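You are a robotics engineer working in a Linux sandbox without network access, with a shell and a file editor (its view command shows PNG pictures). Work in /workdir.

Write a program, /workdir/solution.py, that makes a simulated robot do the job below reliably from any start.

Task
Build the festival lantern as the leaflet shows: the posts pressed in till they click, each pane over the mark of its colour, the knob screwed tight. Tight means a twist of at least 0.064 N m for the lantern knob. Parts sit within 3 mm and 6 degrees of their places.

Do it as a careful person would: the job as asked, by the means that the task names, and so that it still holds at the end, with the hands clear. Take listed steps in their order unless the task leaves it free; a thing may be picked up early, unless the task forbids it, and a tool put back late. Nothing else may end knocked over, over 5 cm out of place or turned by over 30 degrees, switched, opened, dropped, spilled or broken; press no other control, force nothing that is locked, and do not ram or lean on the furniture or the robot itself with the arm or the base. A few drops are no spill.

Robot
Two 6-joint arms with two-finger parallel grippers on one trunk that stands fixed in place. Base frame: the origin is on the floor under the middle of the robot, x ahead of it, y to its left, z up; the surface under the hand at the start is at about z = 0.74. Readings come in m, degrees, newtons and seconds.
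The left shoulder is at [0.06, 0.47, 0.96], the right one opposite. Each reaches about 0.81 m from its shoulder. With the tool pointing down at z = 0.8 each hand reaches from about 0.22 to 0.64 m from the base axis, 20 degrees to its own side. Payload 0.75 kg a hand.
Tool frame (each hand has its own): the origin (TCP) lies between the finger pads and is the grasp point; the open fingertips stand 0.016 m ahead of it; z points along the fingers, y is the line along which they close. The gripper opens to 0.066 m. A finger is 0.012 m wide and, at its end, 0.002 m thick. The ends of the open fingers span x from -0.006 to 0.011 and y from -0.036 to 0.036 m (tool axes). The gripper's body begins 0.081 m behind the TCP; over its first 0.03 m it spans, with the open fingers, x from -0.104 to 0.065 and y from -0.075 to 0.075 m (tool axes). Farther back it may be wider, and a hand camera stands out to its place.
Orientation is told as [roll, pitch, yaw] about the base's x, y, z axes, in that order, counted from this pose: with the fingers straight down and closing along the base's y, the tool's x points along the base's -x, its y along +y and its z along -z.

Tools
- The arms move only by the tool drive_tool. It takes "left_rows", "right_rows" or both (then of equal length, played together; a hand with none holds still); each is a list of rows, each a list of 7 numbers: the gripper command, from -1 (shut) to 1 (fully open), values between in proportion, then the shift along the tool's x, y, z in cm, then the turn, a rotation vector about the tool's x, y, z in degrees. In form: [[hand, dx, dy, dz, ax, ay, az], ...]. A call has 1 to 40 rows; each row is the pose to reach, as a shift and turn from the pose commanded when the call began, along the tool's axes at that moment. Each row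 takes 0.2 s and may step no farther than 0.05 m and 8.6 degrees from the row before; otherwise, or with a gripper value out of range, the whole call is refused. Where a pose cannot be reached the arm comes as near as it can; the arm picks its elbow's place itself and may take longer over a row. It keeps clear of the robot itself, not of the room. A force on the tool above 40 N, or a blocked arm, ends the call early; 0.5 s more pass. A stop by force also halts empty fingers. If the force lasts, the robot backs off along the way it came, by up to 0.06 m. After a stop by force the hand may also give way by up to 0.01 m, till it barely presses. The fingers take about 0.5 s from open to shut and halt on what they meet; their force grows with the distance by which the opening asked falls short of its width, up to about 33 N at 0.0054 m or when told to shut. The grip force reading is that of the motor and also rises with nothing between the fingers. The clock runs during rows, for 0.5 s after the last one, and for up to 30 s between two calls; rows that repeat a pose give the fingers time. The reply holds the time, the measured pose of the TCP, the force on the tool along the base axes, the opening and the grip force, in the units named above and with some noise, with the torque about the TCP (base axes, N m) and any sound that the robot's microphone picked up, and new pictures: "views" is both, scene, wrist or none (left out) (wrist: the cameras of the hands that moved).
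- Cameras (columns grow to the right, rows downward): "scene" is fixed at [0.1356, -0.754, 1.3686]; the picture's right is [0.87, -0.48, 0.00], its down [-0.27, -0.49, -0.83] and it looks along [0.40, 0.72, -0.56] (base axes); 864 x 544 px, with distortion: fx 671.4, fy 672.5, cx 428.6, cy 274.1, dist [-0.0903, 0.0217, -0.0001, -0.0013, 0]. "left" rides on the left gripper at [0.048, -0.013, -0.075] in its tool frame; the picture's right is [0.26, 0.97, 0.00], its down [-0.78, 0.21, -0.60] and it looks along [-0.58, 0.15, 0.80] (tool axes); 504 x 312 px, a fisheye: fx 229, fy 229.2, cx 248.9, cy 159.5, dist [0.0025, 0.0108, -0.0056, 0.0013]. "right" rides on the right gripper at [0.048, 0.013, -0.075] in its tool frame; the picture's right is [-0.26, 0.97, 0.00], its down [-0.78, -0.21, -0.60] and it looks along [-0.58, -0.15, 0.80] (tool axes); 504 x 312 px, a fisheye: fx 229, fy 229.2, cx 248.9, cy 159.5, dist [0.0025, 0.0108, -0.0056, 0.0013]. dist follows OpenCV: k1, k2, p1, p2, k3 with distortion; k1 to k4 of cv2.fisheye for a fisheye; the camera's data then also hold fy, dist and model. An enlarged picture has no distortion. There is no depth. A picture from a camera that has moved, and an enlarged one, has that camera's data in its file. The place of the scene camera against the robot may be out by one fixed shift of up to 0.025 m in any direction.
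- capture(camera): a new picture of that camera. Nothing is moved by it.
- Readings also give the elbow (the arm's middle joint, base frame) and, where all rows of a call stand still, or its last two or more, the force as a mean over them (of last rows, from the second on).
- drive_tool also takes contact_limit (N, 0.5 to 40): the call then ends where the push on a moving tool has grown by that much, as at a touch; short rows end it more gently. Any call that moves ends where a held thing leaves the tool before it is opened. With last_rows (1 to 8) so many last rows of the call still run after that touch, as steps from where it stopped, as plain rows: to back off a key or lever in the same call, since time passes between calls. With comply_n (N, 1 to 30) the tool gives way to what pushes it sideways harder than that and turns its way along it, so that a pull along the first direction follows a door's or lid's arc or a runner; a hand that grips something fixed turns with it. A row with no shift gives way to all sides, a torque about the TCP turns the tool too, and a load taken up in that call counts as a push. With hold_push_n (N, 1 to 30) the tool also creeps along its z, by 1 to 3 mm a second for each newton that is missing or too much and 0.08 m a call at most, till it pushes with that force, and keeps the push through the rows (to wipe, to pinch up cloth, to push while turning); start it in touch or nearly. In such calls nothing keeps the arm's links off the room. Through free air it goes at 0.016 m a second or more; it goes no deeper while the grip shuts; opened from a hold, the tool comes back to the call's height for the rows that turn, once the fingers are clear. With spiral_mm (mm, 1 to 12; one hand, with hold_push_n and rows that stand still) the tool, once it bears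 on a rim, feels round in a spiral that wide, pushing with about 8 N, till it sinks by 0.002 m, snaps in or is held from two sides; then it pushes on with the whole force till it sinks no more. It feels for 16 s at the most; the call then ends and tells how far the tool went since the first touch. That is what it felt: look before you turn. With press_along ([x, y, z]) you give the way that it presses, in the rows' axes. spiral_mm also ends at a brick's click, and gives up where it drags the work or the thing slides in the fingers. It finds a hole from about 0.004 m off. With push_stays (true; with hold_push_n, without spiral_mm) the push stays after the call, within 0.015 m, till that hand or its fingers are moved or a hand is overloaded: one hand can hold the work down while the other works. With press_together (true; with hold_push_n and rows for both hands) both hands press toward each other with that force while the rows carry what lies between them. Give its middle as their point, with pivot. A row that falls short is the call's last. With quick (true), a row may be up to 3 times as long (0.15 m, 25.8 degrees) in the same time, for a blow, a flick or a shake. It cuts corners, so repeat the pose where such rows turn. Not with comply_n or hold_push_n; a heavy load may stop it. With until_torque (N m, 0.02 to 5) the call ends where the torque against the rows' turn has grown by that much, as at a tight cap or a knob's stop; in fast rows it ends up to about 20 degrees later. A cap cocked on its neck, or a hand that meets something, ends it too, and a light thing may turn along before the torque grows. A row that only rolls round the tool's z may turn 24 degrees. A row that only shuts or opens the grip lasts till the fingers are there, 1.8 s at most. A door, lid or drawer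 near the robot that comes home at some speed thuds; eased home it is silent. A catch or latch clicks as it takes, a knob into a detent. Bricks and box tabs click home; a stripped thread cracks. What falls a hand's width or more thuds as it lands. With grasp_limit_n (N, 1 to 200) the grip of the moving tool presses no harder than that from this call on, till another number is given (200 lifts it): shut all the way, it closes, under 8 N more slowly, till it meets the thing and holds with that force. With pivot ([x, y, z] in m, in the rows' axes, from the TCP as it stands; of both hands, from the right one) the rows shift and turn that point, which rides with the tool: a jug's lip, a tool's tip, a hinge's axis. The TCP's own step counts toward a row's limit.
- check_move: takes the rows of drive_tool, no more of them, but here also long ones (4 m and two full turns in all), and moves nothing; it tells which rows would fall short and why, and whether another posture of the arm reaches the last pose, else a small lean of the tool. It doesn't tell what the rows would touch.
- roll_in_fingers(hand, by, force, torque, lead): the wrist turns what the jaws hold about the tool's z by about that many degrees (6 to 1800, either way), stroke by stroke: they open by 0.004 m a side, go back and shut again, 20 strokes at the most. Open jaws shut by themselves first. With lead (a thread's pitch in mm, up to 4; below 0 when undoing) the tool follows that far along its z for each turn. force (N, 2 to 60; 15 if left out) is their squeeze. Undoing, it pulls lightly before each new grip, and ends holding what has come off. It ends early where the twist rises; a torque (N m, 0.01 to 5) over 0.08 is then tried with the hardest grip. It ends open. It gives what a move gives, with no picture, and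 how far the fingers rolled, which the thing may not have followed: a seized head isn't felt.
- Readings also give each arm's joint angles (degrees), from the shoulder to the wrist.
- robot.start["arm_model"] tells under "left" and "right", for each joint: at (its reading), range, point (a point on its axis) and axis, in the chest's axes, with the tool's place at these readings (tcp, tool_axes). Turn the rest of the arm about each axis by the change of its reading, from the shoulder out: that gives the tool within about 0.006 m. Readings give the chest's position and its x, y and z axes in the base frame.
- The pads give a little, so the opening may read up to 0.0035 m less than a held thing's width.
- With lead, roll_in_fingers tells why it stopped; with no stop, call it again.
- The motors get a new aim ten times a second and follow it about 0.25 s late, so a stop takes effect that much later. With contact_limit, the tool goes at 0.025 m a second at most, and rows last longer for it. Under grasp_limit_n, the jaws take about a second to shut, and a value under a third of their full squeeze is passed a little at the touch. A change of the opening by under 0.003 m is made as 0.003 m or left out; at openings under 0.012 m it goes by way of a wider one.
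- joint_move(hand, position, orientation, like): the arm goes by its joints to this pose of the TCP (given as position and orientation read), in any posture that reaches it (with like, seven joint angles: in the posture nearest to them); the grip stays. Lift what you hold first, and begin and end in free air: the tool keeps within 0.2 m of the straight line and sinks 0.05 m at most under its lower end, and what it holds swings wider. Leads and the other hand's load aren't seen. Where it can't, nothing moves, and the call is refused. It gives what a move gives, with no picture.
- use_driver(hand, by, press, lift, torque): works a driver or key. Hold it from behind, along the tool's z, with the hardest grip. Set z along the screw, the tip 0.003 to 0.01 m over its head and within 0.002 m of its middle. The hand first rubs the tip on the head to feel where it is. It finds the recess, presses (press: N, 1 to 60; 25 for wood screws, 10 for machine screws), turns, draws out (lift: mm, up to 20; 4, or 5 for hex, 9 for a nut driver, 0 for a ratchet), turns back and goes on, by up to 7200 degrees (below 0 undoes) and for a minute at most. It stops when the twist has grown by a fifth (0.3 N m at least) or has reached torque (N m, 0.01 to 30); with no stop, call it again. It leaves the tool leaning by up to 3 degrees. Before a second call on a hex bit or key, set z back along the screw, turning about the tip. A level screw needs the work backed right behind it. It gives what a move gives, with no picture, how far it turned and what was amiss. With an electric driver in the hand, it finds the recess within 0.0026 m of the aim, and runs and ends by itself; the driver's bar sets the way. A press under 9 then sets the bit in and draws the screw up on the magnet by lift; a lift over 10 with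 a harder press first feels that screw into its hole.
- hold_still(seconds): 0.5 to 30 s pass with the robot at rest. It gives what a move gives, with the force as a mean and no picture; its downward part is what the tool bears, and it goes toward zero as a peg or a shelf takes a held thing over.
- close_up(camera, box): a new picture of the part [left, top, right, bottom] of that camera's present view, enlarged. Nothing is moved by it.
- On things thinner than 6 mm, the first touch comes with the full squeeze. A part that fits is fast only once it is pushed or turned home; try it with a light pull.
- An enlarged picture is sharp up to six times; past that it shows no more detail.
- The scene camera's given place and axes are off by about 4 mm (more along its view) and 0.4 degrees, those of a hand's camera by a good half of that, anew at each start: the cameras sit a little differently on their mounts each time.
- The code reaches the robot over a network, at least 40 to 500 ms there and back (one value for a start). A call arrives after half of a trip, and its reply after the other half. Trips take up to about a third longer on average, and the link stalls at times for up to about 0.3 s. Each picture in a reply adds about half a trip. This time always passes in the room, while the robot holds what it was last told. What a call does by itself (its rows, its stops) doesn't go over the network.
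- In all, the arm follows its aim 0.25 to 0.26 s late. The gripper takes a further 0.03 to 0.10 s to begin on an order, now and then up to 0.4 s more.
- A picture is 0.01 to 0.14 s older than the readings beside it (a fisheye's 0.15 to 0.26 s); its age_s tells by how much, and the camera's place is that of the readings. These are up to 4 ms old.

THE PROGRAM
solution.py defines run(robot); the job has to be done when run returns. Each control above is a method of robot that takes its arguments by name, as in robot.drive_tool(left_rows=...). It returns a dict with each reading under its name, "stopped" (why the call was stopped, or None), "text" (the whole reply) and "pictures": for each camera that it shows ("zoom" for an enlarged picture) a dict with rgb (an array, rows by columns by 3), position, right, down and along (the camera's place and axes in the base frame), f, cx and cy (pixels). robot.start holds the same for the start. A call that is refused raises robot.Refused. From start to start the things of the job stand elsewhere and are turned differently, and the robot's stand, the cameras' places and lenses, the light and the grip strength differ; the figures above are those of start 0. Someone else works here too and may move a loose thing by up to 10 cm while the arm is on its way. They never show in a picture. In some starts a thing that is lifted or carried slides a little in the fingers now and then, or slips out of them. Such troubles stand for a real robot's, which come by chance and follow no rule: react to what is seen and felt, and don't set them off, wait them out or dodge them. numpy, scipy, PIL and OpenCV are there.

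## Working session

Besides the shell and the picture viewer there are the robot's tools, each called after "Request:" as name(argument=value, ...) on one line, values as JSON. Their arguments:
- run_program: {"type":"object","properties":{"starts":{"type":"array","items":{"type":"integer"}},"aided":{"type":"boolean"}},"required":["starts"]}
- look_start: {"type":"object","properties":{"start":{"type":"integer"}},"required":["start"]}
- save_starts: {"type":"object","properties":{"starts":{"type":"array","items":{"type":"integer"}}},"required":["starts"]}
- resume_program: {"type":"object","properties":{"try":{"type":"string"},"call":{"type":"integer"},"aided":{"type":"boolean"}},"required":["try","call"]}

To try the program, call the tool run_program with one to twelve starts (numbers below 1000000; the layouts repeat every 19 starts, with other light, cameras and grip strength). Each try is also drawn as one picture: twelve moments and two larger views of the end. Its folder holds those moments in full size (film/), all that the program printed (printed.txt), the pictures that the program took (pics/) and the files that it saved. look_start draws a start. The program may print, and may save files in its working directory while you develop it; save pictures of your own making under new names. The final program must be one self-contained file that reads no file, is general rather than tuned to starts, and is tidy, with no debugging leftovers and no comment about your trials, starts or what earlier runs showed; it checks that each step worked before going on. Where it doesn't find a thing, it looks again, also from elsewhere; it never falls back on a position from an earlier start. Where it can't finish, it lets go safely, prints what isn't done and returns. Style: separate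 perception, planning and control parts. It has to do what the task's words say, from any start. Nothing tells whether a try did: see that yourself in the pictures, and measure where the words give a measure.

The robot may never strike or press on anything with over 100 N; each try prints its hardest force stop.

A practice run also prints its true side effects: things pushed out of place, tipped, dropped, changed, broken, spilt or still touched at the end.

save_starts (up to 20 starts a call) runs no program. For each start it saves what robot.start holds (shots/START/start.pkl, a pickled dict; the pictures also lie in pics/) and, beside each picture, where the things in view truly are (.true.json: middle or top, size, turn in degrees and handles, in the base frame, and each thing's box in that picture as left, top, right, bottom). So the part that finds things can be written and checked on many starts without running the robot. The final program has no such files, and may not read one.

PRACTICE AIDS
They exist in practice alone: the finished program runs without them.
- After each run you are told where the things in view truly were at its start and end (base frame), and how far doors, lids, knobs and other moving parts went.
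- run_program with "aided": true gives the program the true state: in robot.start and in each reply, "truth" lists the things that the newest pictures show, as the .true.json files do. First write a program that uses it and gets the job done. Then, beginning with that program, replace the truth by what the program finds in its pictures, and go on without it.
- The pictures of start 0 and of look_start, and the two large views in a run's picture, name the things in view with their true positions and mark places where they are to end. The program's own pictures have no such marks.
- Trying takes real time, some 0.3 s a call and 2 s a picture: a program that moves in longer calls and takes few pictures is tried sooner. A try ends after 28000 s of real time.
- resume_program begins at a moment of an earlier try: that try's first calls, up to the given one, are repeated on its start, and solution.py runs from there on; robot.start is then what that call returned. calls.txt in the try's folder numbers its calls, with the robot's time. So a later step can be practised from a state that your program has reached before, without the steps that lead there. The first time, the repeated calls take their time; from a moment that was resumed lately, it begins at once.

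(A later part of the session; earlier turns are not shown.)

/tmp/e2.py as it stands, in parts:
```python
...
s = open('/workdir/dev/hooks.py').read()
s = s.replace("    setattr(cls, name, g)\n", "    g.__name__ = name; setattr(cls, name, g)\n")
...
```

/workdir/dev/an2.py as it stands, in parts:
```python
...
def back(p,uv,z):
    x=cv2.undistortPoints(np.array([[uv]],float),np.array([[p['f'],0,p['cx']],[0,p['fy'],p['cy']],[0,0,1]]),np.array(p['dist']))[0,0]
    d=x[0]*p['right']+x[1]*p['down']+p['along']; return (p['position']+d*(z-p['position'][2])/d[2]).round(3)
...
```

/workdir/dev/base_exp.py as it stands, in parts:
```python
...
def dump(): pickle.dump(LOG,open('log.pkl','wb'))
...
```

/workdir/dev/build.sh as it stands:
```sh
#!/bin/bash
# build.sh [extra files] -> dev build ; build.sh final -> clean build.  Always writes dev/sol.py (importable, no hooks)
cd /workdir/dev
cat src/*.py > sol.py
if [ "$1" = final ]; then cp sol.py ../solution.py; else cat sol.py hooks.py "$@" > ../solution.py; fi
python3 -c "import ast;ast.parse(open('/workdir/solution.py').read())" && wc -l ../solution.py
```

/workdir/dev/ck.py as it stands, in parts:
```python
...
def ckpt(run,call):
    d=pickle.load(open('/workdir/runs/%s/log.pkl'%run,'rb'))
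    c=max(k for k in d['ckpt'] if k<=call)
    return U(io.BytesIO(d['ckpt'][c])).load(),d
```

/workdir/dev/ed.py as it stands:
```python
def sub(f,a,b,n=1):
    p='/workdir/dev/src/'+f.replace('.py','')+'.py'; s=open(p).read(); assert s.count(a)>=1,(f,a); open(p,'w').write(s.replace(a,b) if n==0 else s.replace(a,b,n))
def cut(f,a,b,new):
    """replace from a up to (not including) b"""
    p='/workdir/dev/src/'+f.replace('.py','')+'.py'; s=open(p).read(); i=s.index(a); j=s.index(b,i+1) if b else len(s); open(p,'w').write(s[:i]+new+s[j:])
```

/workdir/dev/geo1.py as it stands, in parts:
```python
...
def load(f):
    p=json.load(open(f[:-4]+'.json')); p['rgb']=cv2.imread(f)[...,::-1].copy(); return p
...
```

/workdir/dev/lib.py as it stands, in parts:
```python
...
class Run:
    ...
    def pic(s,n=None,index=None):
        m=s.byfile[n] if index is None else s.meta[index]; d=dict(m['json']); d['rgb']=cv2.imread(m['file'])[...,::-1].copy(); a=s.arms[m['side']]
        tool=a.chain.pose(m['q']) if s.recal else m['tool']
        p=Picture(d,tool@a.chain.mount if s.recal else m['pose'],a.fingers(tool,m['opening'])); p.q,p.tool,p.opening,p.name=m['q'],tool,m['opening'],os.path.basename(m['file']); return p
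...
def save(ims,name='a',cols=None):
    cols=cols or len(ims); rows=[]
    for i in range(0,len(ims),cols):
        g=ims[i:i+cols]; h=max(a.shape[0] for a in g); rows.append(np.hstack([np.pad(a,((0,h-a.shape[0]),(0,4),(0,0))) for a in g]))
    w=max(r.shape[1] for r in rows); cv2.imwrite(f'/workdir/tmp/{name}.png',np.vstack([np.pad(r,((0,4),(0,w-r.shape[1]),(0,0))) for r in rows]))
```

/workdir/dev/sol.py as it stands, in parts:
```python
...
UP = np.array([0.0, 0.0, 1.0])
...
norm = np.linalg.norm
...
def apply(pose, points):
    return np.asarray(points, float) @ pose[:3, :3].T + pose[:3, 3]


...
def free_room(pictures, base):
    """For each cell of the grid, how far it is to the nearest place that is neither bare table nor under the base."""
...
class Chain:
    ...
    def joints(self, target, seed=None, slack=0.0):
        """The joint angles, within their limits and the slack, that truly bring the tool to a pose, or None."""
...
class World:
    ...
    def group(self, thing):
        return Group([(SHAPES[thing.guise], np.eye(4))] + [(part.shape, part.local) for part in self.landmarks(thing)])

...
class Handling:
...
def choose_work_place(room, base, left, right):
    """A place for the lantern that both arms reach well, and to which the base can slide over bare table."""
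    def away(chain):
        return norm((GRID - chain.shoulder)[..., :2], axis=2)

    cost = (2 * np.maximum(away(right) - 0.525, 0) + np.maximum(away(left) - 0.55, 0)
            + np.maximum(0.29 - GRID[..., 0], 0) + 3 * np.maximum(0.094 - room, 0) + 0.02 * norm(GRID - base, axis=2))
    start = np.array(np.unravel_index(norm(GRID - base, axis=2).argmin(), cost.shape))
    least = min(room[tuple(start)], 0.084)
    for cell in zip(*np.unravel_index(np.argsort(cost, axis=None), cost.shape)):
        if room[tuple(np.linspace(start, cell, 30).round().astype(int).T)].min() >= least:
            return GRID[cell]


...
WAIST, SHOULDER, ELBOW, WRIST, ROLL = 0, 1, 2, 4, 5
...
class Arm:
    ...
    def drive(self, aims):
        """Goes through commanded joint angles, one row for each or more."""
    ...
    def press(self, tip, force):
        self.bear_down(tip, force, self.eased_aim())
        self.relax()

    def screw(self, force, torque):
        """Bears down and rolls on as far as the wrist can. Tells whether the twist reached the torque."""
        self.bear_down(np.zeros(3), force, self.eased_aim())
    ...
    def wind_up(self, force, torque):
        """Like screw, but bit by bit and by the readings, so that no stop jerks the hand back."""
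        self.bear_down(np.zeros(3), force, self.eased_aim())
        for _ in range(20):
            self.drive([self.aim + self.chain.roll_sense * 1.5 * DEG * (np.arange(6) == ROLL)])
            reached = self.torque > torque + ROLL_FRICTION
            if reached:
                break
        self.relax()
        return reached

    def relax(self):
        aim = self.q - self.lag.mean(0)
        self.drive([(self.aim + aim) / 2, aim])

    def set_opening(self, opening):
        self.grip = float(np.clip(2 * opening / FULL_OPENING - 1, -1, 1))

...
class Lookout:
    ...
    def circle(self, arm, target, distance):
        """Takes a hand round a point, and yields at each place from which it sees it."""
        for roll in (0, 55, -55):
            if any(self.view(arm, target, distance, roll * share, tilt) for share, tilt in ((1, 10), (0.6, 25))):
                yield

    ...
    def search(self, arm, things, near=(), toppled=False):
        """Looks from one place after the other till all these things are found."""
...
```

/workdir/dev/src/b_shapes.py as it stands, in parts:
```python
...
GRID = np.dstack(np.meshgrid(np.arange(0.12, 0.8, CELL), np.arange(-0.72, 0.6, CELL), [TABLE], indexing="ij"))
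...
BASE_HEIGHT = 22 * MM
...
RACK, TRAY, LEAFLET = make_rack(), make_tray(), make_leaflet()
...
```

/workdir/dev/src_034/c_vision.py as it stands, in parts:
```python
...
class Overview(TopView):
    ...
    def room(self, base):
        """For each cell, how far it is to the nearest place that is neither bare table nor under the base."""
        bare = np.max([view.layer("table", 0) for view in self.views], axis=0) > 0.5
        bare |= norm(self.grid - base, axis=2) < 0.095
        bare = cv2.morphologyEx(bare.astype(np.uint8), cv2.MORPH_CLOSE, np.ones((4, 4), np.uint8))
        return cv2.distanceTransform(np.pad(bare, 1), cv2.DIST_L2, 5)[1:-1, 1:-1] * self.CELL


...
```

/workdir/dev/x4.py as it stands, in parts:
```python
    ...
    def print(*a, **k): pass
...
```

```bash
cd /workdir && cat dev/ck.py; grep -n "^RACK\b\|^RACK \|^TRAY\|def tray" -A3 dev/src/b_shapes.py | head -50; cat > dev/m64.py <<'E'
import glob,re,sys
sys.path.insert(0,'/workdir/dev')
for d in sorted(glob.glob('/workdir/runs/0[34][57912]_*'),key=lambda d:int(d.split('start')[1])%19):
    if d.split('/')[-1][:3] not in ('035','037','041','042'): continue
    T=open(d+'/trace.txt').read().split('\n')
    out=[]
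    for i,l in enumerate(T):
        if '> approach left pane' in l:
            m=next(x for x in T[i:] if 'fit#' in x); v=[float(x) for x in re.search(r'\[(.*?)\]',m).group(1).split()]
            out.append('%.0f'%((v[0]**2+v[1]**2)**.5))
    print(int(d.split('start')[1])%19,d[-12:],' '.join(out))
E
python3 dev/m64.py
```

```text
from lib import *
import io, sol
class U(pickle.Unpickler):
    def persistent_load(self,s):
        w=s.split(); return None if s in('robot','none') else SHAPES[w[1]] if w[0]=='shape' else getattr(sol,w[1])
def ckpt(run,call):
    d=pickle.load(open('/workdir/runs/%s/log.pkl'%run,'rb'))
    c=max(k for k in d['ckpt'] if k<=call)
    return U(io.BytesIO(d['ckpt'][c])).load(),d
9:TRAY_FLOOR = 4 * MM
10-BASE_HEIGHT = 22 * MM
11-SOCKET_CIRCLE = 62 * MM
12-PEG, POST_BODY, POST_TOP = 13 * MM, 106 * MM, 116 * MM
--
17:TRAY_INSIDE = np.array([133, 113]) * MM
18-RACK_MIDDLE = np.array([2.5 * RACK_PITCH, 0.05, 0.04])
19-PANE_COLOURS = ("pink", "orange", "teal")
20-MARK_COLOURS = PANE_COLOURS * 2
--
170:def tray_sides(xs, ys):
171-    """The four sides of a tray that spans these millimetres."""
172-    sides = [box((x, x + 6 * s), ys, (0, 11)) for x, s in zip(xs, (1, -1))]
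173-    sides += [box(xs, (y, y + 6 * s), (0, 11)) for y, s in zip(ys, (1, -1))]
--
202:RACK, TRAY, LEAFLET = make_rack(), make_tray(), make_leaflet()
203-CANDLE = Shape(outlined=[lathe(np.array([(19, 0), (19, 38.5), (17.8, 40)]) * MM),
204-                         lathe(np.array([(2.2, 40), (4, 45), (0.8, 58)]) * MM)])
205-KNOB = Shape(outlined=[lathe(np.array([(12, 0), (12, 14.5), (11, 16), (4.6, 20.5)]) * MM),
0 035_start171 2 3 1 1 1 1
1 035_start172 2 3 3 2 3 3
4 035_start175 1 0 0 0 0 0
6 035_start177 1 0 0 1 1 1
6 041_start196 0 0 0 2 2 1
7 041_start197 2 2 1 2 4 4
7 037_start178 2 1 1 1 2 1
8 041_start217 0 1 1 1 1 1
8 037_start179 0 1 1 1 1 2
8 041_start198 0 0 1 1 1 1
8 042_start198 1 0 1 1 1 1
9 037_start180 1 1 0 1 0 0
9 041_start199 1 1 1 2 1 1
10 042_start200 1 1 1 1 1 1
10 037_start181 1 1 1 1 1 1
10 041_start200 1 1 2 1 2 2
11 037_start182 0 1 0 1 2 2
11 042_start201 1 1 1 1 0 1
12 037_start183 1 1 1 6 5 5
12 042_start202 1 1 1 15 5 0 3 5
13 035_start165 1 1 1 1 1 1
13 037_start184 0 3 1 1 1 1
14 035_start166 1 1 1 0 0 0
14 037_start185 1 1 1 1 0 0
15 035_start167 1 1 1 1 1 1
16 035_start168 1 2 2 2 5 6
```

```bash
cd /workdir && cat dev/t_free.py; sed -n 1,45p dev/lib.py; grep -n "^GRID\|^CELL" dev/src/*.py; ls runs/042_start202/pics | head -30
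```

```text
from lib import *
ims=[]
for s in (0,5,11,13,16,17):
    r=Run(f'011_start{s}',True); ks=[k for k in sorted(r.byfile) if 'zoom' not in r.byfile[k]['file']]
    T=[n[1] for n in r.notes if n[0]=='base'][0]
    V=[TopView(r.pic(k),others=[(ROBOT_PLATE,np.eye(4))]) for k in ks[1:3]+ks[-3:]]
    d=free_table(V,T[:3,3]*[1,1,0]+[0,0,TABLE]); im=np.dstack([(d>0)*120,(d>.08)*255,(d>.092)*255]).astype('u1')[::-1,::-1]
    ims.append(cv2.resize(im,None,fx=1.4,fy=1.4))
    out=[]
    for v in V[2:]:
        sc,Tt=v.spot(PATTERNS['tray'],1)[0]; g=fit_pose([v.picture],TRAY,Tt,spread_of((3,3,.3),(.1,.1,2))); out.append('%.2f %s %.0f | %.2f %.0f %s %.1f'%(sc,Tt[:2,3]*1e3,yaw_of(Tt)/DEG,g.share,g.count,g.pose[:2,3]*1e3,yaw_of(g.pose)/DEG))
    print(s,*out,sep='\n   ')
save(ims,cols=3)
import pickle,json,glob,os,sys,time
from sol import *
np.set_printoptions(suppress=True,precision=2,linewidth=200)
class Fake: pass
class Run:
    def __init__(s,folder,recal=False):
        s.folder=folder if os.path.isdir(folder) else '/workdir/runs/'+folder
        d=pickle.load(open(s.folder+'/log.pkl','rb')); s.log,s.meta,s.moves,s.notes,s.fits=d['log'],d['pics'],d['moves'],d['notes'],d.get('fits')
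        s.files=[f for f in sorted(glob.glob(s.folder+'/pics/*.png'),key=lambda f:int(os.path.basename(f).split('_')[0])) if not os.path.basename(f).startswith('000_')]
        st=dict(s.log[0][2])
        if 'arm_model' not in st or 'left' not in st['pictures'] or 'right' not in st['pictures']: st=pickle.load(open('/workdir/shots/%d/start.pkl'%(int(s.folder.split('start')[-1].split('_')[0])%19),'rb'))
        for c in st['pictures']: st['pictures'][c]['rgb']=np.zeros((312,504,3))
        r=Fake(); r.start=st; s.arms={k:Arm(r,k) for k in ('left','right')}
        s.recal=recal
        for n in s.notes:
            if isinstance(n[0],str) and n[0]=='cal':
                for k,(o,m) in n[1].items(): s.arms[k].chain.offsets,s.arms[k].chain.mount=o,m
        s.byfile={}
        js=[json.load(open(f[:-4]+'.json')) for f in s.files]; j=0
        for m in s.meta:
            for k in range(j,len(js)):
                if abs(js[k]['f']-m['f'])<1e-6 and abs(js[k]['cx']-m['cx'])<1e-6 and norm(np.array(js[k]['position'])-m['position'])<1e-6:
                    m['file']=s.files[k]; m['json']=js[k]; j=k+1; s.byfile[int(os.path.basename(s.files[k]).split('_')[0])]=m; break
    def pic(s,n=None,index=None):
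        m=s.byfile[n] if index is None else s.meta[index]; d=dict(m['json']); d['rgb']=cv2.imread(m['file'])[...,::-1].copy(); a=s.arms[m['side']]
        tool=a.chain.pose(m['q']) if s.recal else m['tool']
        p=Picture(d,tool@a.chain.mount if s.recal else m['pose'],a.fingers(tool,m['opening'])); p.q,p.tool,p.opening,p.name=m['q'],tool,m['opening'],os.path.basename(m['file']); return p
def ray(p,uv):
    m=(np.array(uv,float)-p.lens.centre)/p.lens.focal
    if p.lens.fisheye is not None:
        m=least_squares(lambda a:p.lens.project(np.r_[unit(a)*np.sin(norm(a)),np.cos(norm(a))])-uv,m).x
        return p.pose[:3,:3]@np.r_[unit(m)*np.sin(norm(m)),np.cos(norm(m))]
    return unit(p.pose[:3,:3]@np.r_[m,1])
def on_z(p,uv,z):
    d=ray(p,uv); return p.eye+d*(z-p.eye[2])/d[2]
def tri(obs):
    A=0;b=0
    for p,uv in obs:
        d=ray(p,uv); M=np.eye(3)-np.outer(d,d); A=A+M; b=b+M@p.eye
    x=np.linalg.solve(A,b); return x,[round(norm(np.cross(x-p.eye,ray(p,uv)))*1e3,2) for p,uv in obs]
def ortho(p,o,ex,ey,xr,yr,px,grid=5):
    xs=np.arange(xr[0],xr[1],1/px); ys=np.arange(yr[1],yr[0],-1/px); X,Y=np.meshgrid(xs,ys)
    P=np.array(o)+X[...,None]*1e-3*np.array(ex)+Y[...,None]*1e-3*np.array(ey)
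    im=cv2.remap(p.rgb,p.project(P).astype('f4'),None,cv2.INTER_CUBIC).clip(0,255).astype('u1')[...,::-1].copy()
    if grid:
dev/src/b_shapes.py:6:CELL = 3 * MM
dev/src/b_shapes.py:7:GRID = np.dstack(np.meshgrid(np.arange(0.12, 0.8, CELL), np.arange(-0.72, 0.6, CELL), [TABLE], indexing="ij"))
000_left.json
000_left.png
000_right.json
000_right.png
000_scene.json
000_scene.png
003_right.json
003_right.png
006_right.json
006_right.png
007_zoom.json
007_zoom.png
010_right.json
010_right.png
011_zoom.json
011_zoom.png
013_right.json
013_right.png
014_zoom.json
014_zoom.png
018_right.json
018_right.png
019_zoom.json
019_zoom.png
021_right.json
021_right.png
022_zoom.json
022_zoom.png
028_left.json
028_left.png
```

```bash
cd /workdir/dev && cat > m65.py <<'E'
from ck import *
ims=[]
for run in sys.argv[1:]:
    r=Run(run,True); d=pickle.load(open(r.folder+'/log.pkl','rb')); cs=sorted(d['ckpt'])
    job=ckpt(run,cs[0])[0]; job2=ckpt(run,cs[1])[0]
    P=[r.pic(k) for k in sorted(r.byfile) if 'zoom' not in r.byfile[k]['file'] and 4<k<=cs[0]]
    foot=job.base.position-UP*BASE_HEIGHT; room=free_room(P,foot)
    L,R=job.arms['left'].chain,job.arms['right'].chain
    pickle.dump((room,foot,L,R,job.rack.pose,job.tray.pose),open('/workdir/tmp/room_%s.pkl'%run,'wb'))
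    p=choose_work_place(room,foot,L,R); c=np.unravel_index(norm(GRID-p,axis=2).argmin(),room.shape)
    dist=lambda t: norm((apply(t.pose,t.shape.cloud)-p)[:,:2],axis=1).min()
    print(run,int(run.split('start')[1])%19,(p*1e3)[:2],(job2.place*1e3)[:2],'room %.0f rack %.0f tray %.0f L %.0f R %.0f'%tuple(1e3*v for v in(room[c],dist(job.rack),dist(job.tray),norm((p-L.shoulder)[:2]),norm((p-R.shoulder)[:2]))))
    im=np.dstack([(room>0)*120,(room>.094)*255,(room>.104)*255]).astype('u1'); cv2.circle(im,(int(c[1]),int(c[0])),29,(0,0,255))
    ims.append(cv2.resize(im[::-1,::-1][60:,80:340],None,fx=2,fy=2,interpolation=0))
save(ims[:4],cols=2)
E
python3 m65.py 042_start202 037_start183 035_start168 041_start197
```

```text
042_start202 12 [339. -33.] [339. -33.] room 93 rack 87 tray 237 L 575 R 518
037_start183 12 [342. -39.] [342. -39.] room 96 rack 91 tray 229 L 582 R 515
035_start168 16 [291. -27.] [291. -27.] room 109 rack 160 tray 195 L 548 R 500
041_start197 7 [294. -27.] [294. -27.] room 102 rack 146 tray 192 L 549 R 501
```

View /workdir/tmp/a.png

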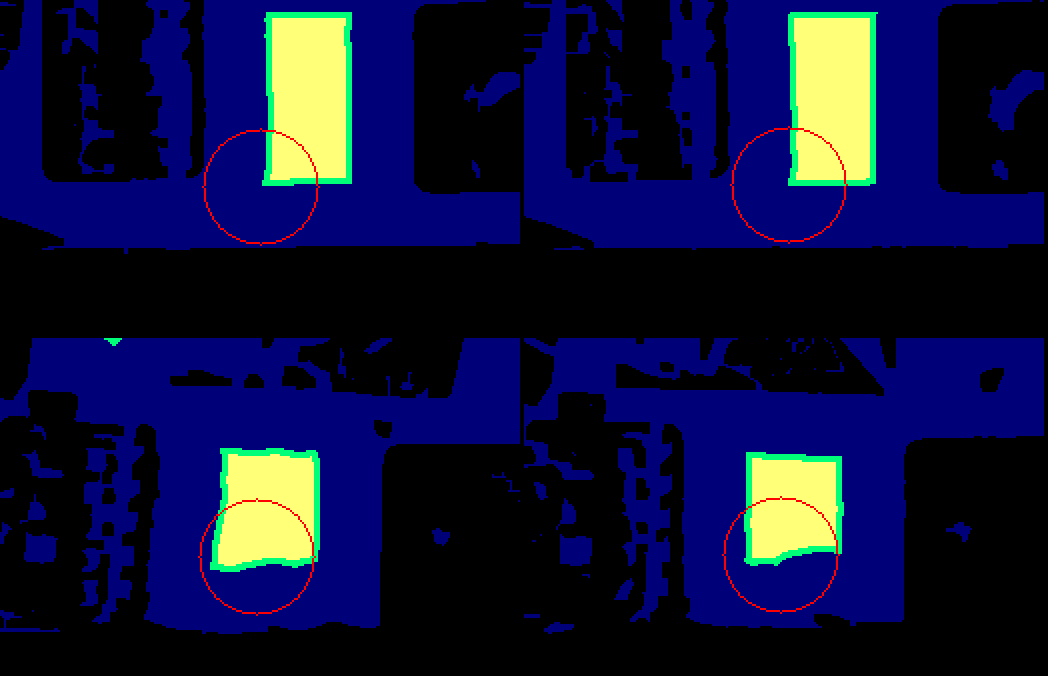

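```bash
cd /workdir/dev; ls ../runs | grep -E "^03[1-4]" | tr '\n' ' '; for r in 035_start171 035_start172 034_start173 034_start174 035_start175 034_start176 035_start177 041_start196 041_start198 041_start199 041_start200 042_start201 035_start165 035_start166 035_start167 034_start169 034_start170 033_start151; do python3 m65.py $r 2>&1 | tail -1 | cut -c1-150; done
```

```text
031_start156 031_start157 031_start158 031_start159 032_start156 032_start157 032_start158 032_start159 033_start151 033_start154 033_start157 033_start160 033_start161 033_start164 034_start165 034_start166 034_start167 034_start168 034_start169 034_start170 034_start171 034_start172 034_start173 034_start174 034_start175 034_start176 035_start171 0 [345. -27.] [345. -27.] room 93 rack 236 tray 97 L 573 R 527
035_start172 1 [315. -12.] [315. -12.] room 102 rack 217 tray 106 L 545 R 524
034_start173 2 [318. -15.] [318. -15.] room 123 rack 123 tray 207 L 549 R 523
034_start174 3 [318. -15.] [318. -15.] room 126 rack 195 tray 155 L 549 R 523
035_start175 4 [294.   0.] [294.   0.] room 117 rack 220 tray 121 L 525 R 525
034_start176 5 [291. -75.] [291. -78.] room 94 rack 90 tray 253 L 592 R 458
035_start177 6 [294. -84.] [294. -84.] room 94 rack 95 tray 241 L 601 R 451
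041_start196 6 [297. -78.] [297. -78.] room 94 rack 90 tray 248 L 597 R 458
041_start198 8 [291.  27.] [291.  27.] room 93 rack 225 tray 99 L 500 R 548
041_start199 9 [291. -42.] [291. -42.] room 96 rack 105 tray 228 L 562 R 486
041_start200 10 [294.  -3.] [294.  -3.] room 123 rack 157 tray 167 L 528 R 522
042_start201 11 [318. -15.] [318. -15.] room 112 rack 113 tray 206 L 549 R 523
035_start165 13 [318. -15.] [318. -15.] room 117 rack 150 tray 158 L 549 R 523
035_start166 14 [318. -15.] [318. -15.] room 108 rack 187 tray 161 L 549 R 523
035_start167 15 [318. -15.] [318. -15.] room 102 rack 257 tray 109 L 549 R 523
034_start169 17 [306. -21.] [306. -21.] room 119 rack 121 tray 205 L 549 R 512
034_start170 18 [291. -93.] [291. -93.] room 96 rack 98 tray 228 L 609 R 442
033_start151 18 [291. -93.] [291. -93.] room 96 rack 98 tray 228 L 608 R 442
```

```bash
cd /workdir/dev && python3 - <<'E'
from ed import *
cut('e_world',"    cost = (2 * np.maximum(away(right)","    start = np.array(np.unravel",'''    excesses = [(2, away(right) - 0.525), (1, away(left) - 0.55), (0.6, away(left) - 0.59), (1, 0.29 - GRID[..., 0]),
                (1.6, 0.094 - room), (1.45, 0.106 - room), (0.02, norm(GRID - base, axis=2))]
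    cost = sum(weight * np.maximum(excess, 0) for weight, excess in excesses)
''')
sub('f_arm','''        """Like screw, but bit by bit and by the readings, so that no stop jerks the hand back."""''','''        """Like screw, but bit by bit and by the readings. The twist stays on, so that nothing is turned back."""''')
sub('f_arm','''                break
        self.relax()
        return reached
''','''                break
        self.relax(ROLL)
        return reached
''')
cut('f_arm',"    def relax(self","    def set_opening",'''    def relax(self, count=6):
        """Takes the strain off the first joints."""
        aim = np.where(np.arange(6) < count, self.q - self.lag.mean(0), self.aim)
        self.drive([(self.aim + aim) / 2, aim])

''')
E
./build.sh; python3 - <<'E'
from lib import *
for f in sorted(glob.glob('/workdir/tmp/room_*.pkl'),key=lambda f:int(f.split('start')[1][:-4])%19):
    room,foot,L,R,rk,tr=pickle.load(open(f,'rb')); p=choose_work_place(room,foot,L,R); c=np.unravel_index(norm(GRID-p,axis=2).argmin(),room.shape)
    dist=lambda T,s: norm((apply(T,s.cloud)-p)[:,:2],axis=1).min()
    print(int(f.split('start')[1][:-4])%19,(p*1e3)[:2],'room %.0f rack %.0f tray %.0f L %.0f R %.0f'%tuple(1e3*v for v in(room[c],dist(rk,RACK),dist(tr,TRAY),norm((p-L.shoulder)[:2]),norm((p-R.shoulder)[:2]))))
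E
sed -i "s/0\[34\]\[57912\]_/0[34][3457912]_/; s/('035',/('033','034','035',/" m64.py; python3 m64.py 2>&1 | grep -E "^(5|6|18) "
```

```text
2622 ../solution.py
0 [345. -27.] room 93 rack 236 tray 97 L 573 R 527
1 [303.  -6.] room 108 rack 209 tray 112 L 534 R 524
2 [318. -15.] room 123 rack 123 tray 207 L 549 R 523
3 [318. -15.] room 126 rack 195 tray 155 L 549 R 523
4 [294.   0.] room 117 rack 220 tray 121 L 525 R 525
5 [291. -78.] room 97 rack 93 tray 250 L 594 R 455
6 [291. -81.] room 96 rack 93 tray 244 L 597 R 453
6 [291. -87.] room 97 rack 98 tray 238 L 603 R 447
7 [297. -24.] room 107 rack 142 tray 195 L 548 R 505
8 [291.  27.] room 93 rack 225 tray 99 L 500 R 548
9 [300. -51.] room 106 rack 114 tray 219 L 574 R 483
10 [294.  -3.] room 123 rack 157 tray 167 L 528 R 522
11 [318. -15.] room 112 rack 113 tray 206 L 549 R 523
12 [342. -36.] room 95 rack 89 tray 234 L 579 R 518
12 [342. -39.] room 96 rack 91 tray 229 L 582 R 515
13 [318. -15.] room 117 rack 150 tray 158 L 549 R 523
14 [318. -15.] room 108 rack 187 tray 161 L 549 R 523
15 [312.  -9.] room 108 rack 252 tray 115 L 541 R 525
16 [291. -27.] room 109 rack 160 tray 195 L 548 R 500
17 [306. -21.] room 119 rack 121 tray 205 L 549 R 512
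18 [291. -93.] room 96 rack 98 tray 228 L 608 R 442
18 [291. -93.] room 96 rack 98 tray 228 L 609 R 442
```

```bash
cd /workdir/dev && python3 - <<'E'
from ed import *
sub('e_world',"(0.6, away(left) - 0.59)","(1, away(left) - 0.59)")
sub('e_world',"(1.6, 0.094 - room), (1.45, 0.106 - room)","(1.3, 0.094 - room), (1.7, 0.106 - room)")
E
./build.sh; cat > m66.py <<'E'
from lib import *
for f in sorted(glob.glob('/workdir/tmp/room_*.pkl'),key=lambda f:int(f.split('start')[1][:-4])%19):
    room,foot,L,R,rk,tr=pickle.load(open(f,'rb')); p=choose_work_place(room,foot,L,R); c=np.unravel_index(norm(GRID-p,axis=2).argmin(),room.shape)
    dist=lambda T,s: norm((apply(T,s.cloud)-p)[:,:2],axis=1).min()
    if room[c]<.107: print(int(f.split('start')[1][:-4])%19,(p*1e3)[:2],'room %.0f rack %.0f tray %.0f L %.0f R %.0f'%tuple(1e3*v for v in(room[c],dist(rk,RACK),dist(tr,TRAY),norm((p-L.shoulder)[:2]),norm((p-R.shoulder)[:2]))))
E
python3 m66.py; for r in 034_start176 034_start170 033_start151; do grep -A3 "> approach left pane" ../runs/$r/trace.txt | grep fit# | sed 's/.*\[\(.*\)\] at.*/\1/' | awk '{printf "%.0f ", sqrt($1*$1+$2*$2)}'; echo $r; done
```

```text
2622 ../solution.py
0 [345. -27.] room 93 rack 236 tray 97 L 573 R 527
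5 [291. -78.] room 97 rack 93 tray 250 L 594 R 455
6 [288. -81.] room 96 rack 92 tray 244 L 596 R 451
6 [291. -87.] room 97 rack 98 tray 238 L 603 R 447
7 [297. -24.] room 107 rack 142 tray 195 L 548 R 505
8 [291.  27.] room 93 rack 225 tray 99 L 500 R 548
9 [300. -51.] room 106 rack 114 tray 219 L 574 R 483
12 [348. -45.] room 102 rack 98 tray 225 L 590 R 513
12 [348. -45.] room 101 rack 97 tray 223 L 590 R 513
18 [288. -93.] room 96 rack 98 tray 228 L 607 R 441
18 [288. -93.] room 96 rack 98 tray 228 L 607 R 441
1 1 1 5 8 8 034_start176
1 2 1 1 2 2 034_start170
0 0 0 0 0 0 033_start151
```

```bash
cd /workdir/dev && python3 - <<'E'
from ed import *
sub('e_world',"(1, 0.29 - GRID[..., 0])","(2, 0.29 - GRID[..., 0])")
E
./build.sh; python3 m66.py | grep -E "^(5|6|18) "; grep -n '.\{121,\}' sol.py
```

```text
2622 ../solution.py
5 [291. -78.] room 97 rack 93 tray 250 L 594 R 455
6 [291. -81.] room 96 rack 93 tray 244 L 597 R 453
6 [291. -87.] room 97 rack 98 tray 238 L 603 R 447
18 [291. -93.] room 96 rack 98 tray 228 L 608 R 442
18 [291. -93.] room 96 rack 98 tray 228 L 609 R 442
```

Request:
run_program(starts=[221,214,215,208,218,209,210,205])

```text
start 221: the program ran to its end; ended at 1180 s after 689 calls; force stops 0; side effects: none; picture: runs/043_start221/film.png
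truly, at the start (base frame, m): lantern base middle [0.454, -0.102, 0.751], turned -122.0 degrees; electric candle middle [0.678, -0.467, 0.769], turned 171.0 degrees; pink lantern pane middle [0.512, 0.212, 0.796], turned -90.0 degrees; orange lantern pane middle [0.374, 0.213, 0.796], turned -90.0 degrees; teal lantern pane middle [0.558, 0.212, 0.796], turned -90.0 degrees; pink lantern pane middle [0.604, 0.212, 0.796], turned -90.0 degrees; orange lantern pane middle [0.466, 0.213, 0.796], turned -90.0 degrees; teal lantern pane middle [0.42, 0.213, 0.796], turned -90.0 degrees; lantern crown ring middle [0.412, -0.39, 0.757], turned -90.0 degrees; lantern dome middle [0.548, -0.39, 0.776], turned -90.0 degrees; lantern post middle [0.373, 0.093, 0.81], turned -90.0 degrees; lantern post middle [0.419, 0.093, 0.81], turned -90.0 degrees; lantern post middle [0.465, 0.093, 0.81], turned -90.0 degrees; lantern post middle [0.511, 0.092, 0.81], turned -90.0 degrees; lantern post middle [0.557, 0.092, 0.81], turned -90.0 degrees; lantern post middle [0.603, 0.092, 0.81], turned -90.0 degrees
truly, at the end (base frame, m): lantern base middle [0.344, -0.048, 0.751], turned 61.0 degrees; pink lantern pane middle [0.345, -0.102, 0.814], turned -180.0 degrees; orange lantern pane middle [0.391, -0.075, 0.814], turned 61.0 degrees; teal lantern pane middle [0.298, -0.076, 0.814], turned -59.0 degrees; pink lantern pane middle [0.344, 0.006, 0.814], turned 1.0 degrees; orange lantern pane middle [0.297, -0.023, 0.814], turned -119.0 degrees; teal lantern pane middle [0.39, -0.021, 0.814], turned 121.0 degrees; lantern crown ring middle [0.343, -0.049, 0.873], turned -59.0 degrees; lantern dome middle [0.342, -0.05, 0.904], turned -160.0 degrees; lantern post middle [0.312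, 0.005, 0.813], turned -59.0 degrees; lantern post middle [0.282, -0.049, 0.813], turned 122.0 degrees; lantern post middle [0.374, 0.006, 0.813], turned 61.0 degrees; lantern post middle [0.314, -0.103, 0.813], turned 60.0 degrees; lantern post middle [0.406, -0.047, 0.813], turned 61.0 degrees; lantern post middle [0.376, -0.102, 0.813], turned 61.0 degrees; lantern knob middle [0.342, -0.05, 0.938], turned -172.0 degrees
The lantern is built and its knob is tight.
left to do 0 ['543:the knob is not where it was']
real 1563 s pics 169 cpu 95

start 214: the program ran to its end; ended at 1252 s after 756 calls; force stops 0; side effects: none; picture: runs/043_start214/film.png
truly, at the start (base frame, m): lantern base middle [0.35, -0.199, 0.751], turned -19.0 degrees; electric candle middle [0.64, -0.401, 0.769], turned -81.0 degrees; pink lantern pane middle [0.405, 0.183, 0.796], turned -88.0 degrees; orange lantern pane middle [0.267, 0.178, 0.796], turned -88.0 degrees; teal lantern pane middle [0.451, 0.185, 0.796], turned -88.0 degrees; pink lantern pane middle [0.497, 0.186, 0.796], turned -88.0 degrees; orange lantern pane middle [0.359, 0.181, 0.796], turned -88.0 degrees; teal lantern pane middle [0.313, 0.18, 0.796], turned -88.0 degrees; lantern crown ring middle [0.312, -0.44, 0.757], turned -90.0 degrees; lantern dome middle [0.448, -0.44, 0.776], turned -90.0 degrees; lantern post middle [0.271, 0.058, 0.81], turned -88.0 degrees; lantern post middle [0.317, 0.06, 0.81], turned -88.0 degrees; lantern post middle [0.363, 0.061, 0.81], turned -88.0 degrees; lantern post middle [0.409, 0.063, 0.81], turned -88.0 degrees; lantern post middle [0.455, 0.065, 0.81], turned -88.0 degrees; lantern post middle [0.501, 0.066, 0.81], turned -88.0 degrees
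truly, at the end (base frame, m): lantern base middle [0.289, -0.08, 0.751], turned -127.0 degrees; pink lantern pane middle [0.284, -0.134, 0.814], turned 172.0 degrees; orange lantern pane middle [0.332, -0.112, 0.814], turned 52.0 degrees; teal lantern pane middle [0.24, -0.101, 0.814], turned -66.0 degrees; pink lantern pane middle [0.295, -0.027, 0.814], turned -7.0 degrees; orange lantern pane middle [0.246, -0.048, 0.814], turned -127.0 degrees; teal lantern pane middle [0.338, -0.059, 0.814], turned 113.0 degrees; lantern crown ring middle [0.289, -0.081, 0.873], turned -67.0 degrees; lantern dome middle [0.289, -0.082, 0.904], turned -47.0 degrees; lantern post middle [0.265, -0.024, 0.813], turned -7.0 degrees; lantern post middle [0.228, -0.073, 0.813], turned 113.0 degrees; lantern post middle [0.326, -0.031, 0.813], turned 54.0 degrees; lantern post middle [0.252, -0.13, 0.813], turned 53.0 degrees; lantern post middle [0.351, -0.088, 0.813], turned -7.0 degrees; lantern post middle [0.314, -0.137, 0.813], turned 121.0 degrees; lantern knob middle [0.289, -0.082, 0.938], turned -23.0 degrees
The lantern is built and its knob is tight.
left to do 0 ['598:stopped in row 6 (right hand): the held thing left the tool; the commanded pose is now the measured one']
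real 1714 s pics 189 cpu 108

start 215: the program ran to its end; ended at 1079 s after 671 calls; force stops 0; side effects: none; picture: runs/043_start215/film.png
truly, at the start (base frame, m): lantern base middle [0.387, -0.153, 0.751], turned 13.0 degrees; electric candle middle [0.604, -0.514, 0.769], turned -167.0 degrees; pink lantern pane middle [0.4, 0.188, 0.796], turned -85.0 degrees; orange lantern pane middle [0.263, 0.175, 0.796], turned -85.0 degrees; teal lantern pane middle [0.446, 0.193, 0.796], turned -85.0 degrees; pink lantern pane middle [0.492, 0.197, 0.796], turned -85.0 degrees; orange lantern pane middle [0.354, 0.184, 0.796], turned -85.0 degrees; teal lantern pane middle [0.309, 0.18, 0.796], turned -85.0 degrees; lantern crown ring middle [0.312, -0.44, 0.757], turned -90.0 degrees; lantern dome middle [0.448, -0.44, 0.776], turned -90.0 degrees; lantern post middle [0.274, 0.056, 0.81], turned -85.0 degrees; lantern post middle [0.32, 0.06, 0.81], turned -85.0 degrees; lantern post middle [0.366, 0.064, 0.81], turned -85.0 degrees; lantern post middle [0.411, 0.069, 0.81], turned -85.0 degrees; lantern post middle [0.457, 0.073, 0.81], turned -85.0 degrees; lantern post middle [0.503, 0.077, 0.81], turned -85.0 degrees
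truly, at the end (base frame, m): lantern base middle [0.287, -0.079, 0.751], turned -124.0 degrees; pink lantern pane middle [0.284, -0.133, 0.814], turned 176.0 degrees; orange lantern pane middle [0.332, -0.109, 0.814], turned 56.0 degrees; teal lantern pane middle [0.239, -0.103, 0.814], turned -64.0 degrees; pink lantern pane middle [0.29, -0.025, 0.814], turned -4.0 degrees; orange lantern pane middle [0.243, -0.048, 0.814], turned -124.0 degrees; teal lantern pane middle [0.336, -0.056, 0.814], turned 116.0 degrees; lantern crown ring middle [0.287, -0.08, 0.873], turned -64.0 degrees; lantern dome middle [0.287, -0.081, 0.904], turned -69.0 degrees; lantern post middle [0.26, -0.023, 0.813], turned -4.0 degrees; lantern post middle [0.322, -0.028, 0.813], turned 56.0 degrees; lantern post middle [0.226, -0.075, 0.813], turned 117.0 degrees; lantern post middle [0.253, -0.131, 0.813], turned 55.0 degrees; lantern post middle [0.349, -0.083, 0.813], turned -3.0 degrees; lantern post middle [0.315, -0.135, 0.813], turned 116.0 degrees; lantern knob middle [0.287, -0.081, 0.938], turned 17.0 degrees
The lantern is built and its knob is tight.
left to do 0 []
real 1424 s pics 163 cpu 83

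start 208: the program ran to its end; ended at 1135 s after 705 calls; force stops 0; side effects: none; picture: runs/043_start208/film.png
truly, at the start (base frame, m): lantern base middle [0.366, -0.164, 0.751], turned -58.0 degrees; electric candle middle [0.58, -0.4, 0.769], turned 96.0 degrees; pink lantern pane middle [0.388, 0.165, 0.796], turned -90.0 degrees; orange lantern pane middle [0.25, 0.165, 0.796], turned -90.0 degrees; teal lantern pane middle [0.434, 0.165, 0.796], turned -90.0 degrees; pink lantern pane middle [0.48, 0.165, 0.796], turned -90.0 degrees; orange lantern pane middle [0.342, 0.165, 0.796], turned -90.0 degrees; teal lantern pane middle [0.296, 0.165, 0.796], turned -90.0 degrees; lantern crown ring middle [0.312, -0.44, 0.757], turned -90.0 degrees; lantern dome middle [0.448, -0.44, 0.776], turned -90.0 degrees; lantern post middle [0.25, 0.045, 0.81], turned -90.0 degrees; lantern post middle [0.296, 0.045, 0.81], turned -90.0 degrees; lantern post middle [0.342, 0.045, 0.81], turned -90.0 degrees; lantern post middle [0.388, 0.045, 0.81], turned -90.0 degrees; lantern post middle [0.434, 0.045, 0.81], turned -90.0 degrees; lantern post middle [0.48, 0.045, 0.81], turned -90.0 degrees
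truly, at the end (base frame, m): lantern base middle [0.285, -0.097, 0.751], turned 55.0 degrees; pink lantern pane middle [0.28, -0.15, 0.814], turned 175.0 degrees; orange lantern pane middle [0.329, -0.127, 0.814], turned 56.0 degrees; teal lantern pane middle [0.236, -0.119, 0.814], turned -65.0 degrees; pink lantern pane middle [0.288, -0.043, 0.814], turned -5.0 degrees; orange lantern pane middle [0.24, -0.066, 0.814], turned -125.0 degrees; teal lantern pane middle [0.333, -0.073, 0.814], turned 115.0 degrees; lantern crown ring middle [0.284, -0.097, 0.873], turned -65.0 degrees; lantern dome middle [0.285, -0.099, 0.904], turned -130.0 degrees; lantern post middle [0.258, -0.041, 0.813], turned -64.0 degrees; lantern post middle [0.32, -0.045, 0.813], turned 55.0 degrees; lantern post middle [0.223, -0.092, 0.813], turned 116.0 degrees; lantern post middle [0.346, -0.101, 0.813], turned -4.0 degrees; lantern post middle [0.249, -0.148, 0.813], turned 56.0 degrees; lantern post middle [0.311, -0.153, 0.813], turned 115.0 degrees; lantern knob middle [0.285, -0.099, 0.938], turned -134.0 degrees
The lantern is built and its knob is tight.
left to do 0 []
real 1486 s pics 168 cpu 84

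start 218: the program ran to its end; ended at 1134 s after 701 calls; force stops 0; side effects: none; picture: runs/043_start218/film.png
truly, at the start (base frame, m): lantern base middle [0.282, -0.071, 0.751], turned 20.0 degrees; electric candle middle [0.483, -0.266, 0.769], turned 124.0 degrees; pink lantern pane middle [0.361, 0.22, 0.796], turned -92.0 degrees; orange lantern pane middle [0.223, 0.225, 0.796], turned -92.0 degrees; teal lantern pane middle [0.407, 0.218, 0.796], turned -92.0 degrees; pink lantern pane middle [0.453, 0.216, 0.796], turned -92.0 degrees; orange lantern pane middle [0.315, 0.222, 0.796], turned -92.0 degrees; teal lantern pane middle [0.269, 0.224, 0.796], turned -92.0 degrees; lantern crown ring middle [0.262, -0.39, 0.757], turned -90.0 degrees; lantern dome middle [0.398, -0.39, 0.776], turned -90.0 degrees; lantern post middle [0.218, 0.105, 0.81], turned -92.0 degrees; lantern post middle [0.264, 0.104, 0.81], turned -92.0 degrees; lantern post middle [0.31, 0.102, 0.81], turned -92.0 degrees; lantern post middle [0.356, 0.1, 0.81], turned -92.0 degrees; lantern post middle [0.402, 0.098, 0.81], turned -92.0 degrees; lantern post middle [0.448, 0.096, 0.81], turned -92.0 degrees
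truly, at the end (base frame, m): lantern base middle [0.296, -0.049, 0.751], turned -159.0 degrees; electric candle middle [0.296, -0.049, 0.783], turned -20.0 degrees; pink lantern pane middle [0.262, -0.091, 0.814], turned 141.0 degrees; orange lantern pane middle [0.315, -0.1, 0.814], turned -159.0 degrees; teal lantern pane middle [0.244, -0.041, 0.814], turned -99.0 degrees; pink lantern pane middle [0.331, -0.008, 0.814], turned -39.0 degrees; orange lantern pane middle [0.277, 0.001, 0.814], turned 21.0 degrees; teal lantern pane middle [0.349, -0.057, 0.814], turned 81.0 degrees; lantern crown ring middle [0.296, -0.05, 0.873], turned -39.0 degrees; lantern dome middle [0.297, -0.051, 0.904], turned -69.0 degrees; lantern post middle [0.248, -0.01, 0.813], turned 22.0 degrees; lantern post middle [0.306, 0.012, 0.813], turned 22.0 degrees; lantern post middle [0.239, -0.071, 0.813], turned 21.0 degrees; lantern post middle [0.354, -0.027, 0.813], turned 21.0 degrees; lantern post middle [0.287, -0.11, 0.813], turned 20.0 degrees; lantern post middle [0.345, -0.088, 0.813], turned 81.0 degrees
The lantern is built and its knob is tight.
left to do 0 ['65:the lantern did not follow the hand']
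real 1478 s pics 169 cpu 84

start 209: the program ran to its end; ended at 1123 s after 650 calls; force stops 0; side effects: none; picture: runs/043_start209/film.png
truly, at the start (base frame, m): lantern base middle [0.466, 0.046, 0.751], turned -140.0 degrees; electric candle middle [0.555, -0.152, 0.773], turned -90.0 degrees; pink lantern pane middle [0.514, 0.369, 0.796], turned -92.0 degrees; orange lantern pane middle [0.376, 0.373, 0.796], turned -92.0 degrees; teal lantern pane middle [0.56, 0.367, 0.796], turned -92.0 degrees; pink lantern pane middle [0.606, 0.366, 0.796], turned -92.0 degrees; orange lantern pane middle [0.468, 0.37, 0.796], turned -92.0 degrees; teal lantern pane middle [0.422, 0.371, 0.796], turned -92.0 degrees; lantern crown ring middle [0.412, -0.24, 0.757], turned -90.0 degrees; lantern dome middle [0.556, -0.291, 0.776], turned 67.0 degrees; lantern post middle [0.373, 0.253, 0.81], turned -92.0 degrees; lantern post middle [0.419, 0.251, 0.81], turned -92.0 degrees; lantern post middle [0.465, 0.25, 0.81], turned -92.0 degrees; lantern post middle [0.511, 0.249, 0.81], turned -92.0 degrees; lantern post middle [0.557, 0.247, 0.81], turned -92.0 degrees; lantern post middle [0.603, 0.246, 0.81], turned -92.0 degrees
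truly, at the end (base frame, m): lantern base middle [0.34, -0.024, 0.751], turned 26.0 degrees; pink lantern pane middle [0.31, -0.068, 0.814], turned 145.0 degrees; orange lantern pane middle [0.364, -0.072, 0.814], turned 26.0 degrees; teal lantern pane middle [0.286, -0.02, 0.814], turned -94.0 degrees; pink lantern pane middle [0.371, 0.02, 0.814], turned -34.0 degrees; orange lantern pane middle [0.316, 0.024, 0.814], turned -155.0 degrees; teal lantern pane middle [0.394, -0.029, 0.814], turned 86.0 degrees; lantern crown ring middle [0.339, -0.024, 0.873], turned -94.0 degrees; lantern dome middle [0.338, -0.025, 0.904], turned 66.0 degrees; lantern post middle [0.345, 0.038, 0.813], turned 26.0 degrees; lantern post middle [0.289, 0.011, 0.813], turned 26.0 degrees; lantern post middle [0.396, 0.003, 0.813], turned 27.0 degrees; lantern post middle [0.284, -0.051, 0.813], turned 26.0 degrees; lantern post middle [0.391, -0.059, 0.813], turned 25.0 degrees; lantern post middle [0.335, -0.086, 0.813], turned 26.0 degrees; lantern knob middle [0.338, -0.025, 0.938], turned -90.0 degrees
The lantern is built and its knob is tight.
left to do 0 []
real 1478 s pics 156 cpu 82

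start 210: the program ran to its end; ended at 1110 s after 691 calls; force stops 0; side effects: none; picture: runs/043_start210/film.png
truly, at the start (base frame, m): lantern base middle [0.367, 0.059, 0.751], turned 34.0 degrees; electric candle middle [0.48, -0.152, 0.773], turned 18.0 degrees; pink lantern pane middle [0.398, 0.374, 0.796], turned -84.0 degrees; orange lantern pane middle [0.261, 0.36, 0.796], turned -84.0 degrees; teal lantern pane middle [0.444, 0.378, 0.796], turned -84.0 degrees; pink lantern pane middle [0.49, 0.383, 0.796], turned -84.0 degrees; orange lantern pane middle [0.352, 0.369, 0.796], turned -84.0 degrees; teal lantern pane middle [0.307, 0.364, 0.796], turned -84.0 degrees; lantern crown ring middle [0.312, -0.24, 0.757], turned -90.0 degrees; lantern dome middle [0.457, -0.282, 0.777], turned 27.0 degrees; lantern post middle [0.273, 0.241, 0.81], turned -84.0 degrees; lantern post middle [0.318, 0.245, 0.81], turned -84.0 degrees; lantern post middle [0.364, 0.25, 0.81], turned -84.0 degrees; lantern post middle [0.41, 0.254, 0.81], turned -84.0 degrees; lantern post middle [0.456, 0.259, 0.81], turned -84.0 degrees; lantern post middle [0.501, 0.263, 0.81], turned -84.0 degrees
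truly, at the end (base frame, m): lantern base middle [0.298, -0.003, 0.751], turned -158.0 degrees; pink lantern pane middle [0.265, -0.046, 0.814], turned 142.0 degrees; orange lantern pane middle [0.319, -0.053, 0.814], turned -159.0 degrees; teal lantern pane middle [0.245, 0.005, 0.814], turned -98.0 degrees; pink lantern pane middle [0.332, 0.039, 0.814], turned -38.0 degrees; orange lantern pane middle [0.278, 0.046, 0.814], turned 22.0 degrees; teal lantern pane middle [0.351, -0.011, 0.814], turned 83.0 degrees; lantern crown ring middle [0.298, -0.004, 0.873], turned -38.0 degrees; lantern dome middle [0.298, -0.004, 0.904], turned -27.0 degrees; lantern post middle [0.25, 0.035, 0.813], turned 22.0 degrees; lantern post middle [0.307, 0.058, 0.813], turned 22.0 degrees; lantern post middle [0.241, -0.026, 0.813], turned 21.0 degrees; lantern post middle [0.356, 0.02, 0.813], turned 20.0 degrees; lantern post middle [0.29, -0.064, 0.813], turned 22.0 degrees; lantern post middle [0.347, -0.041, 0.813], turned 81.0 degrees; lantern knob middle [0.298, -0.004, 0.938], turned -84.0 degrees
The lantern is built and its knob is tight.
left to do 0 []
real 1456 s pics 166 cpu 82

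start 205: the program ran to its end; ended at 1128 s after 697 calls; force stops 0; side effects: none; picture: runs/043_start205/film.png
truly, at the start (base frame, m): lantern base middle [0.446, 0.049, 0.751], turned 176.0 degrees; electric candle middle [0.58, -0.139, 0.769], turned -96.0 degrees; pink lantern pane middle [0.48, 0.385, 0.796], turned -98.0 degrees; orange lantern pane middle [0.343, 0.404, 0.796], turned -98.0 degrees; teal lantern pane middle [0.525, 0.379, 0.796], turned -98.0 degrees; pink lantern pane middle [0.571, 0.373, 0.796], turned -98.0 degrees; orange lantern pane middle [0.434, 0.391, 0.796], turned -98.0 degrees; teal lantern pane middle [0.389, 0.398, 0.796], turned -98.0 degrees; lantern crown ring middle [0.362, -0.24, 0.757], turned -90.0 degrees; lantern dome middle [0.498, -0.24, 0.776], turned -90.0 degrees; lantern post middle [0.327, 0.285, 0.81], turned -98.0 degrees; lantern post middle [0.373, 0.279, 0.81], turned -98.0 degrees; lantern post middle [0.418, 0.273, 0.81], turned -98.0 degrees; lantern post middle [0.464, 0.266, 0.81], turned -98.0 degrees; lantern post middle [0.51, 0.26, 0.81], turned -98.0 degrees; lantern post middle [0.555, 0.254, 0.81], turned -98.0 degrees
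truly, at the end (base frame, m): lantern base middle [0.308, -0.009, 0.751], turned 24.0 degrees; electric candle middle [0.308, -0.009, 0.783], turned 110.0 degrees; pink lantern pane middle [0.277, -0.053, 0.814], turned 144.0 degrees; orange lantern pane middle [0.33, -0.058, 0.814], turned 25.0 degrees; teal lantern pane middle [0.255, -0.004, 0.814], turned -97.0 degrees; orange lantern pane middle [0.286, 0.041, 0.814], turned 24.0 degrees; teal lantern pane middle [0.362, -0.014, 0.814], turned 85.0 degrees; lantern crown ring middle [0.308, -0.01, 0.873], turned -96.0 degrees; lantern dome middle [0.308, -0.011, 0.904], turned -71.0 degrees; lantern post middle [0.258, 0.027, 0.813], turned 31.0 degrees; lantern post middle [0.314, 0.053, 0.813], turned 25.0 degrees; lantern post middle [0.252, -0.035, 0.813], turned 25.0 degrees; lantern post middle [0.364, 0.017, 0.813], turned 25.0 degrees; lantern post middle [0.302, -0.071, 0.813], turned 24.0 degrees; lantern post middle [0.358, -0.045, 0.813], turned 25.0 degrees; lantern knob middle [0.308, -0.011, 0.938], turned 29.0 degrees
The lantern is built and its knob is tight.
left to do 0 []
real 1529 s pics 165 cpu 87
```

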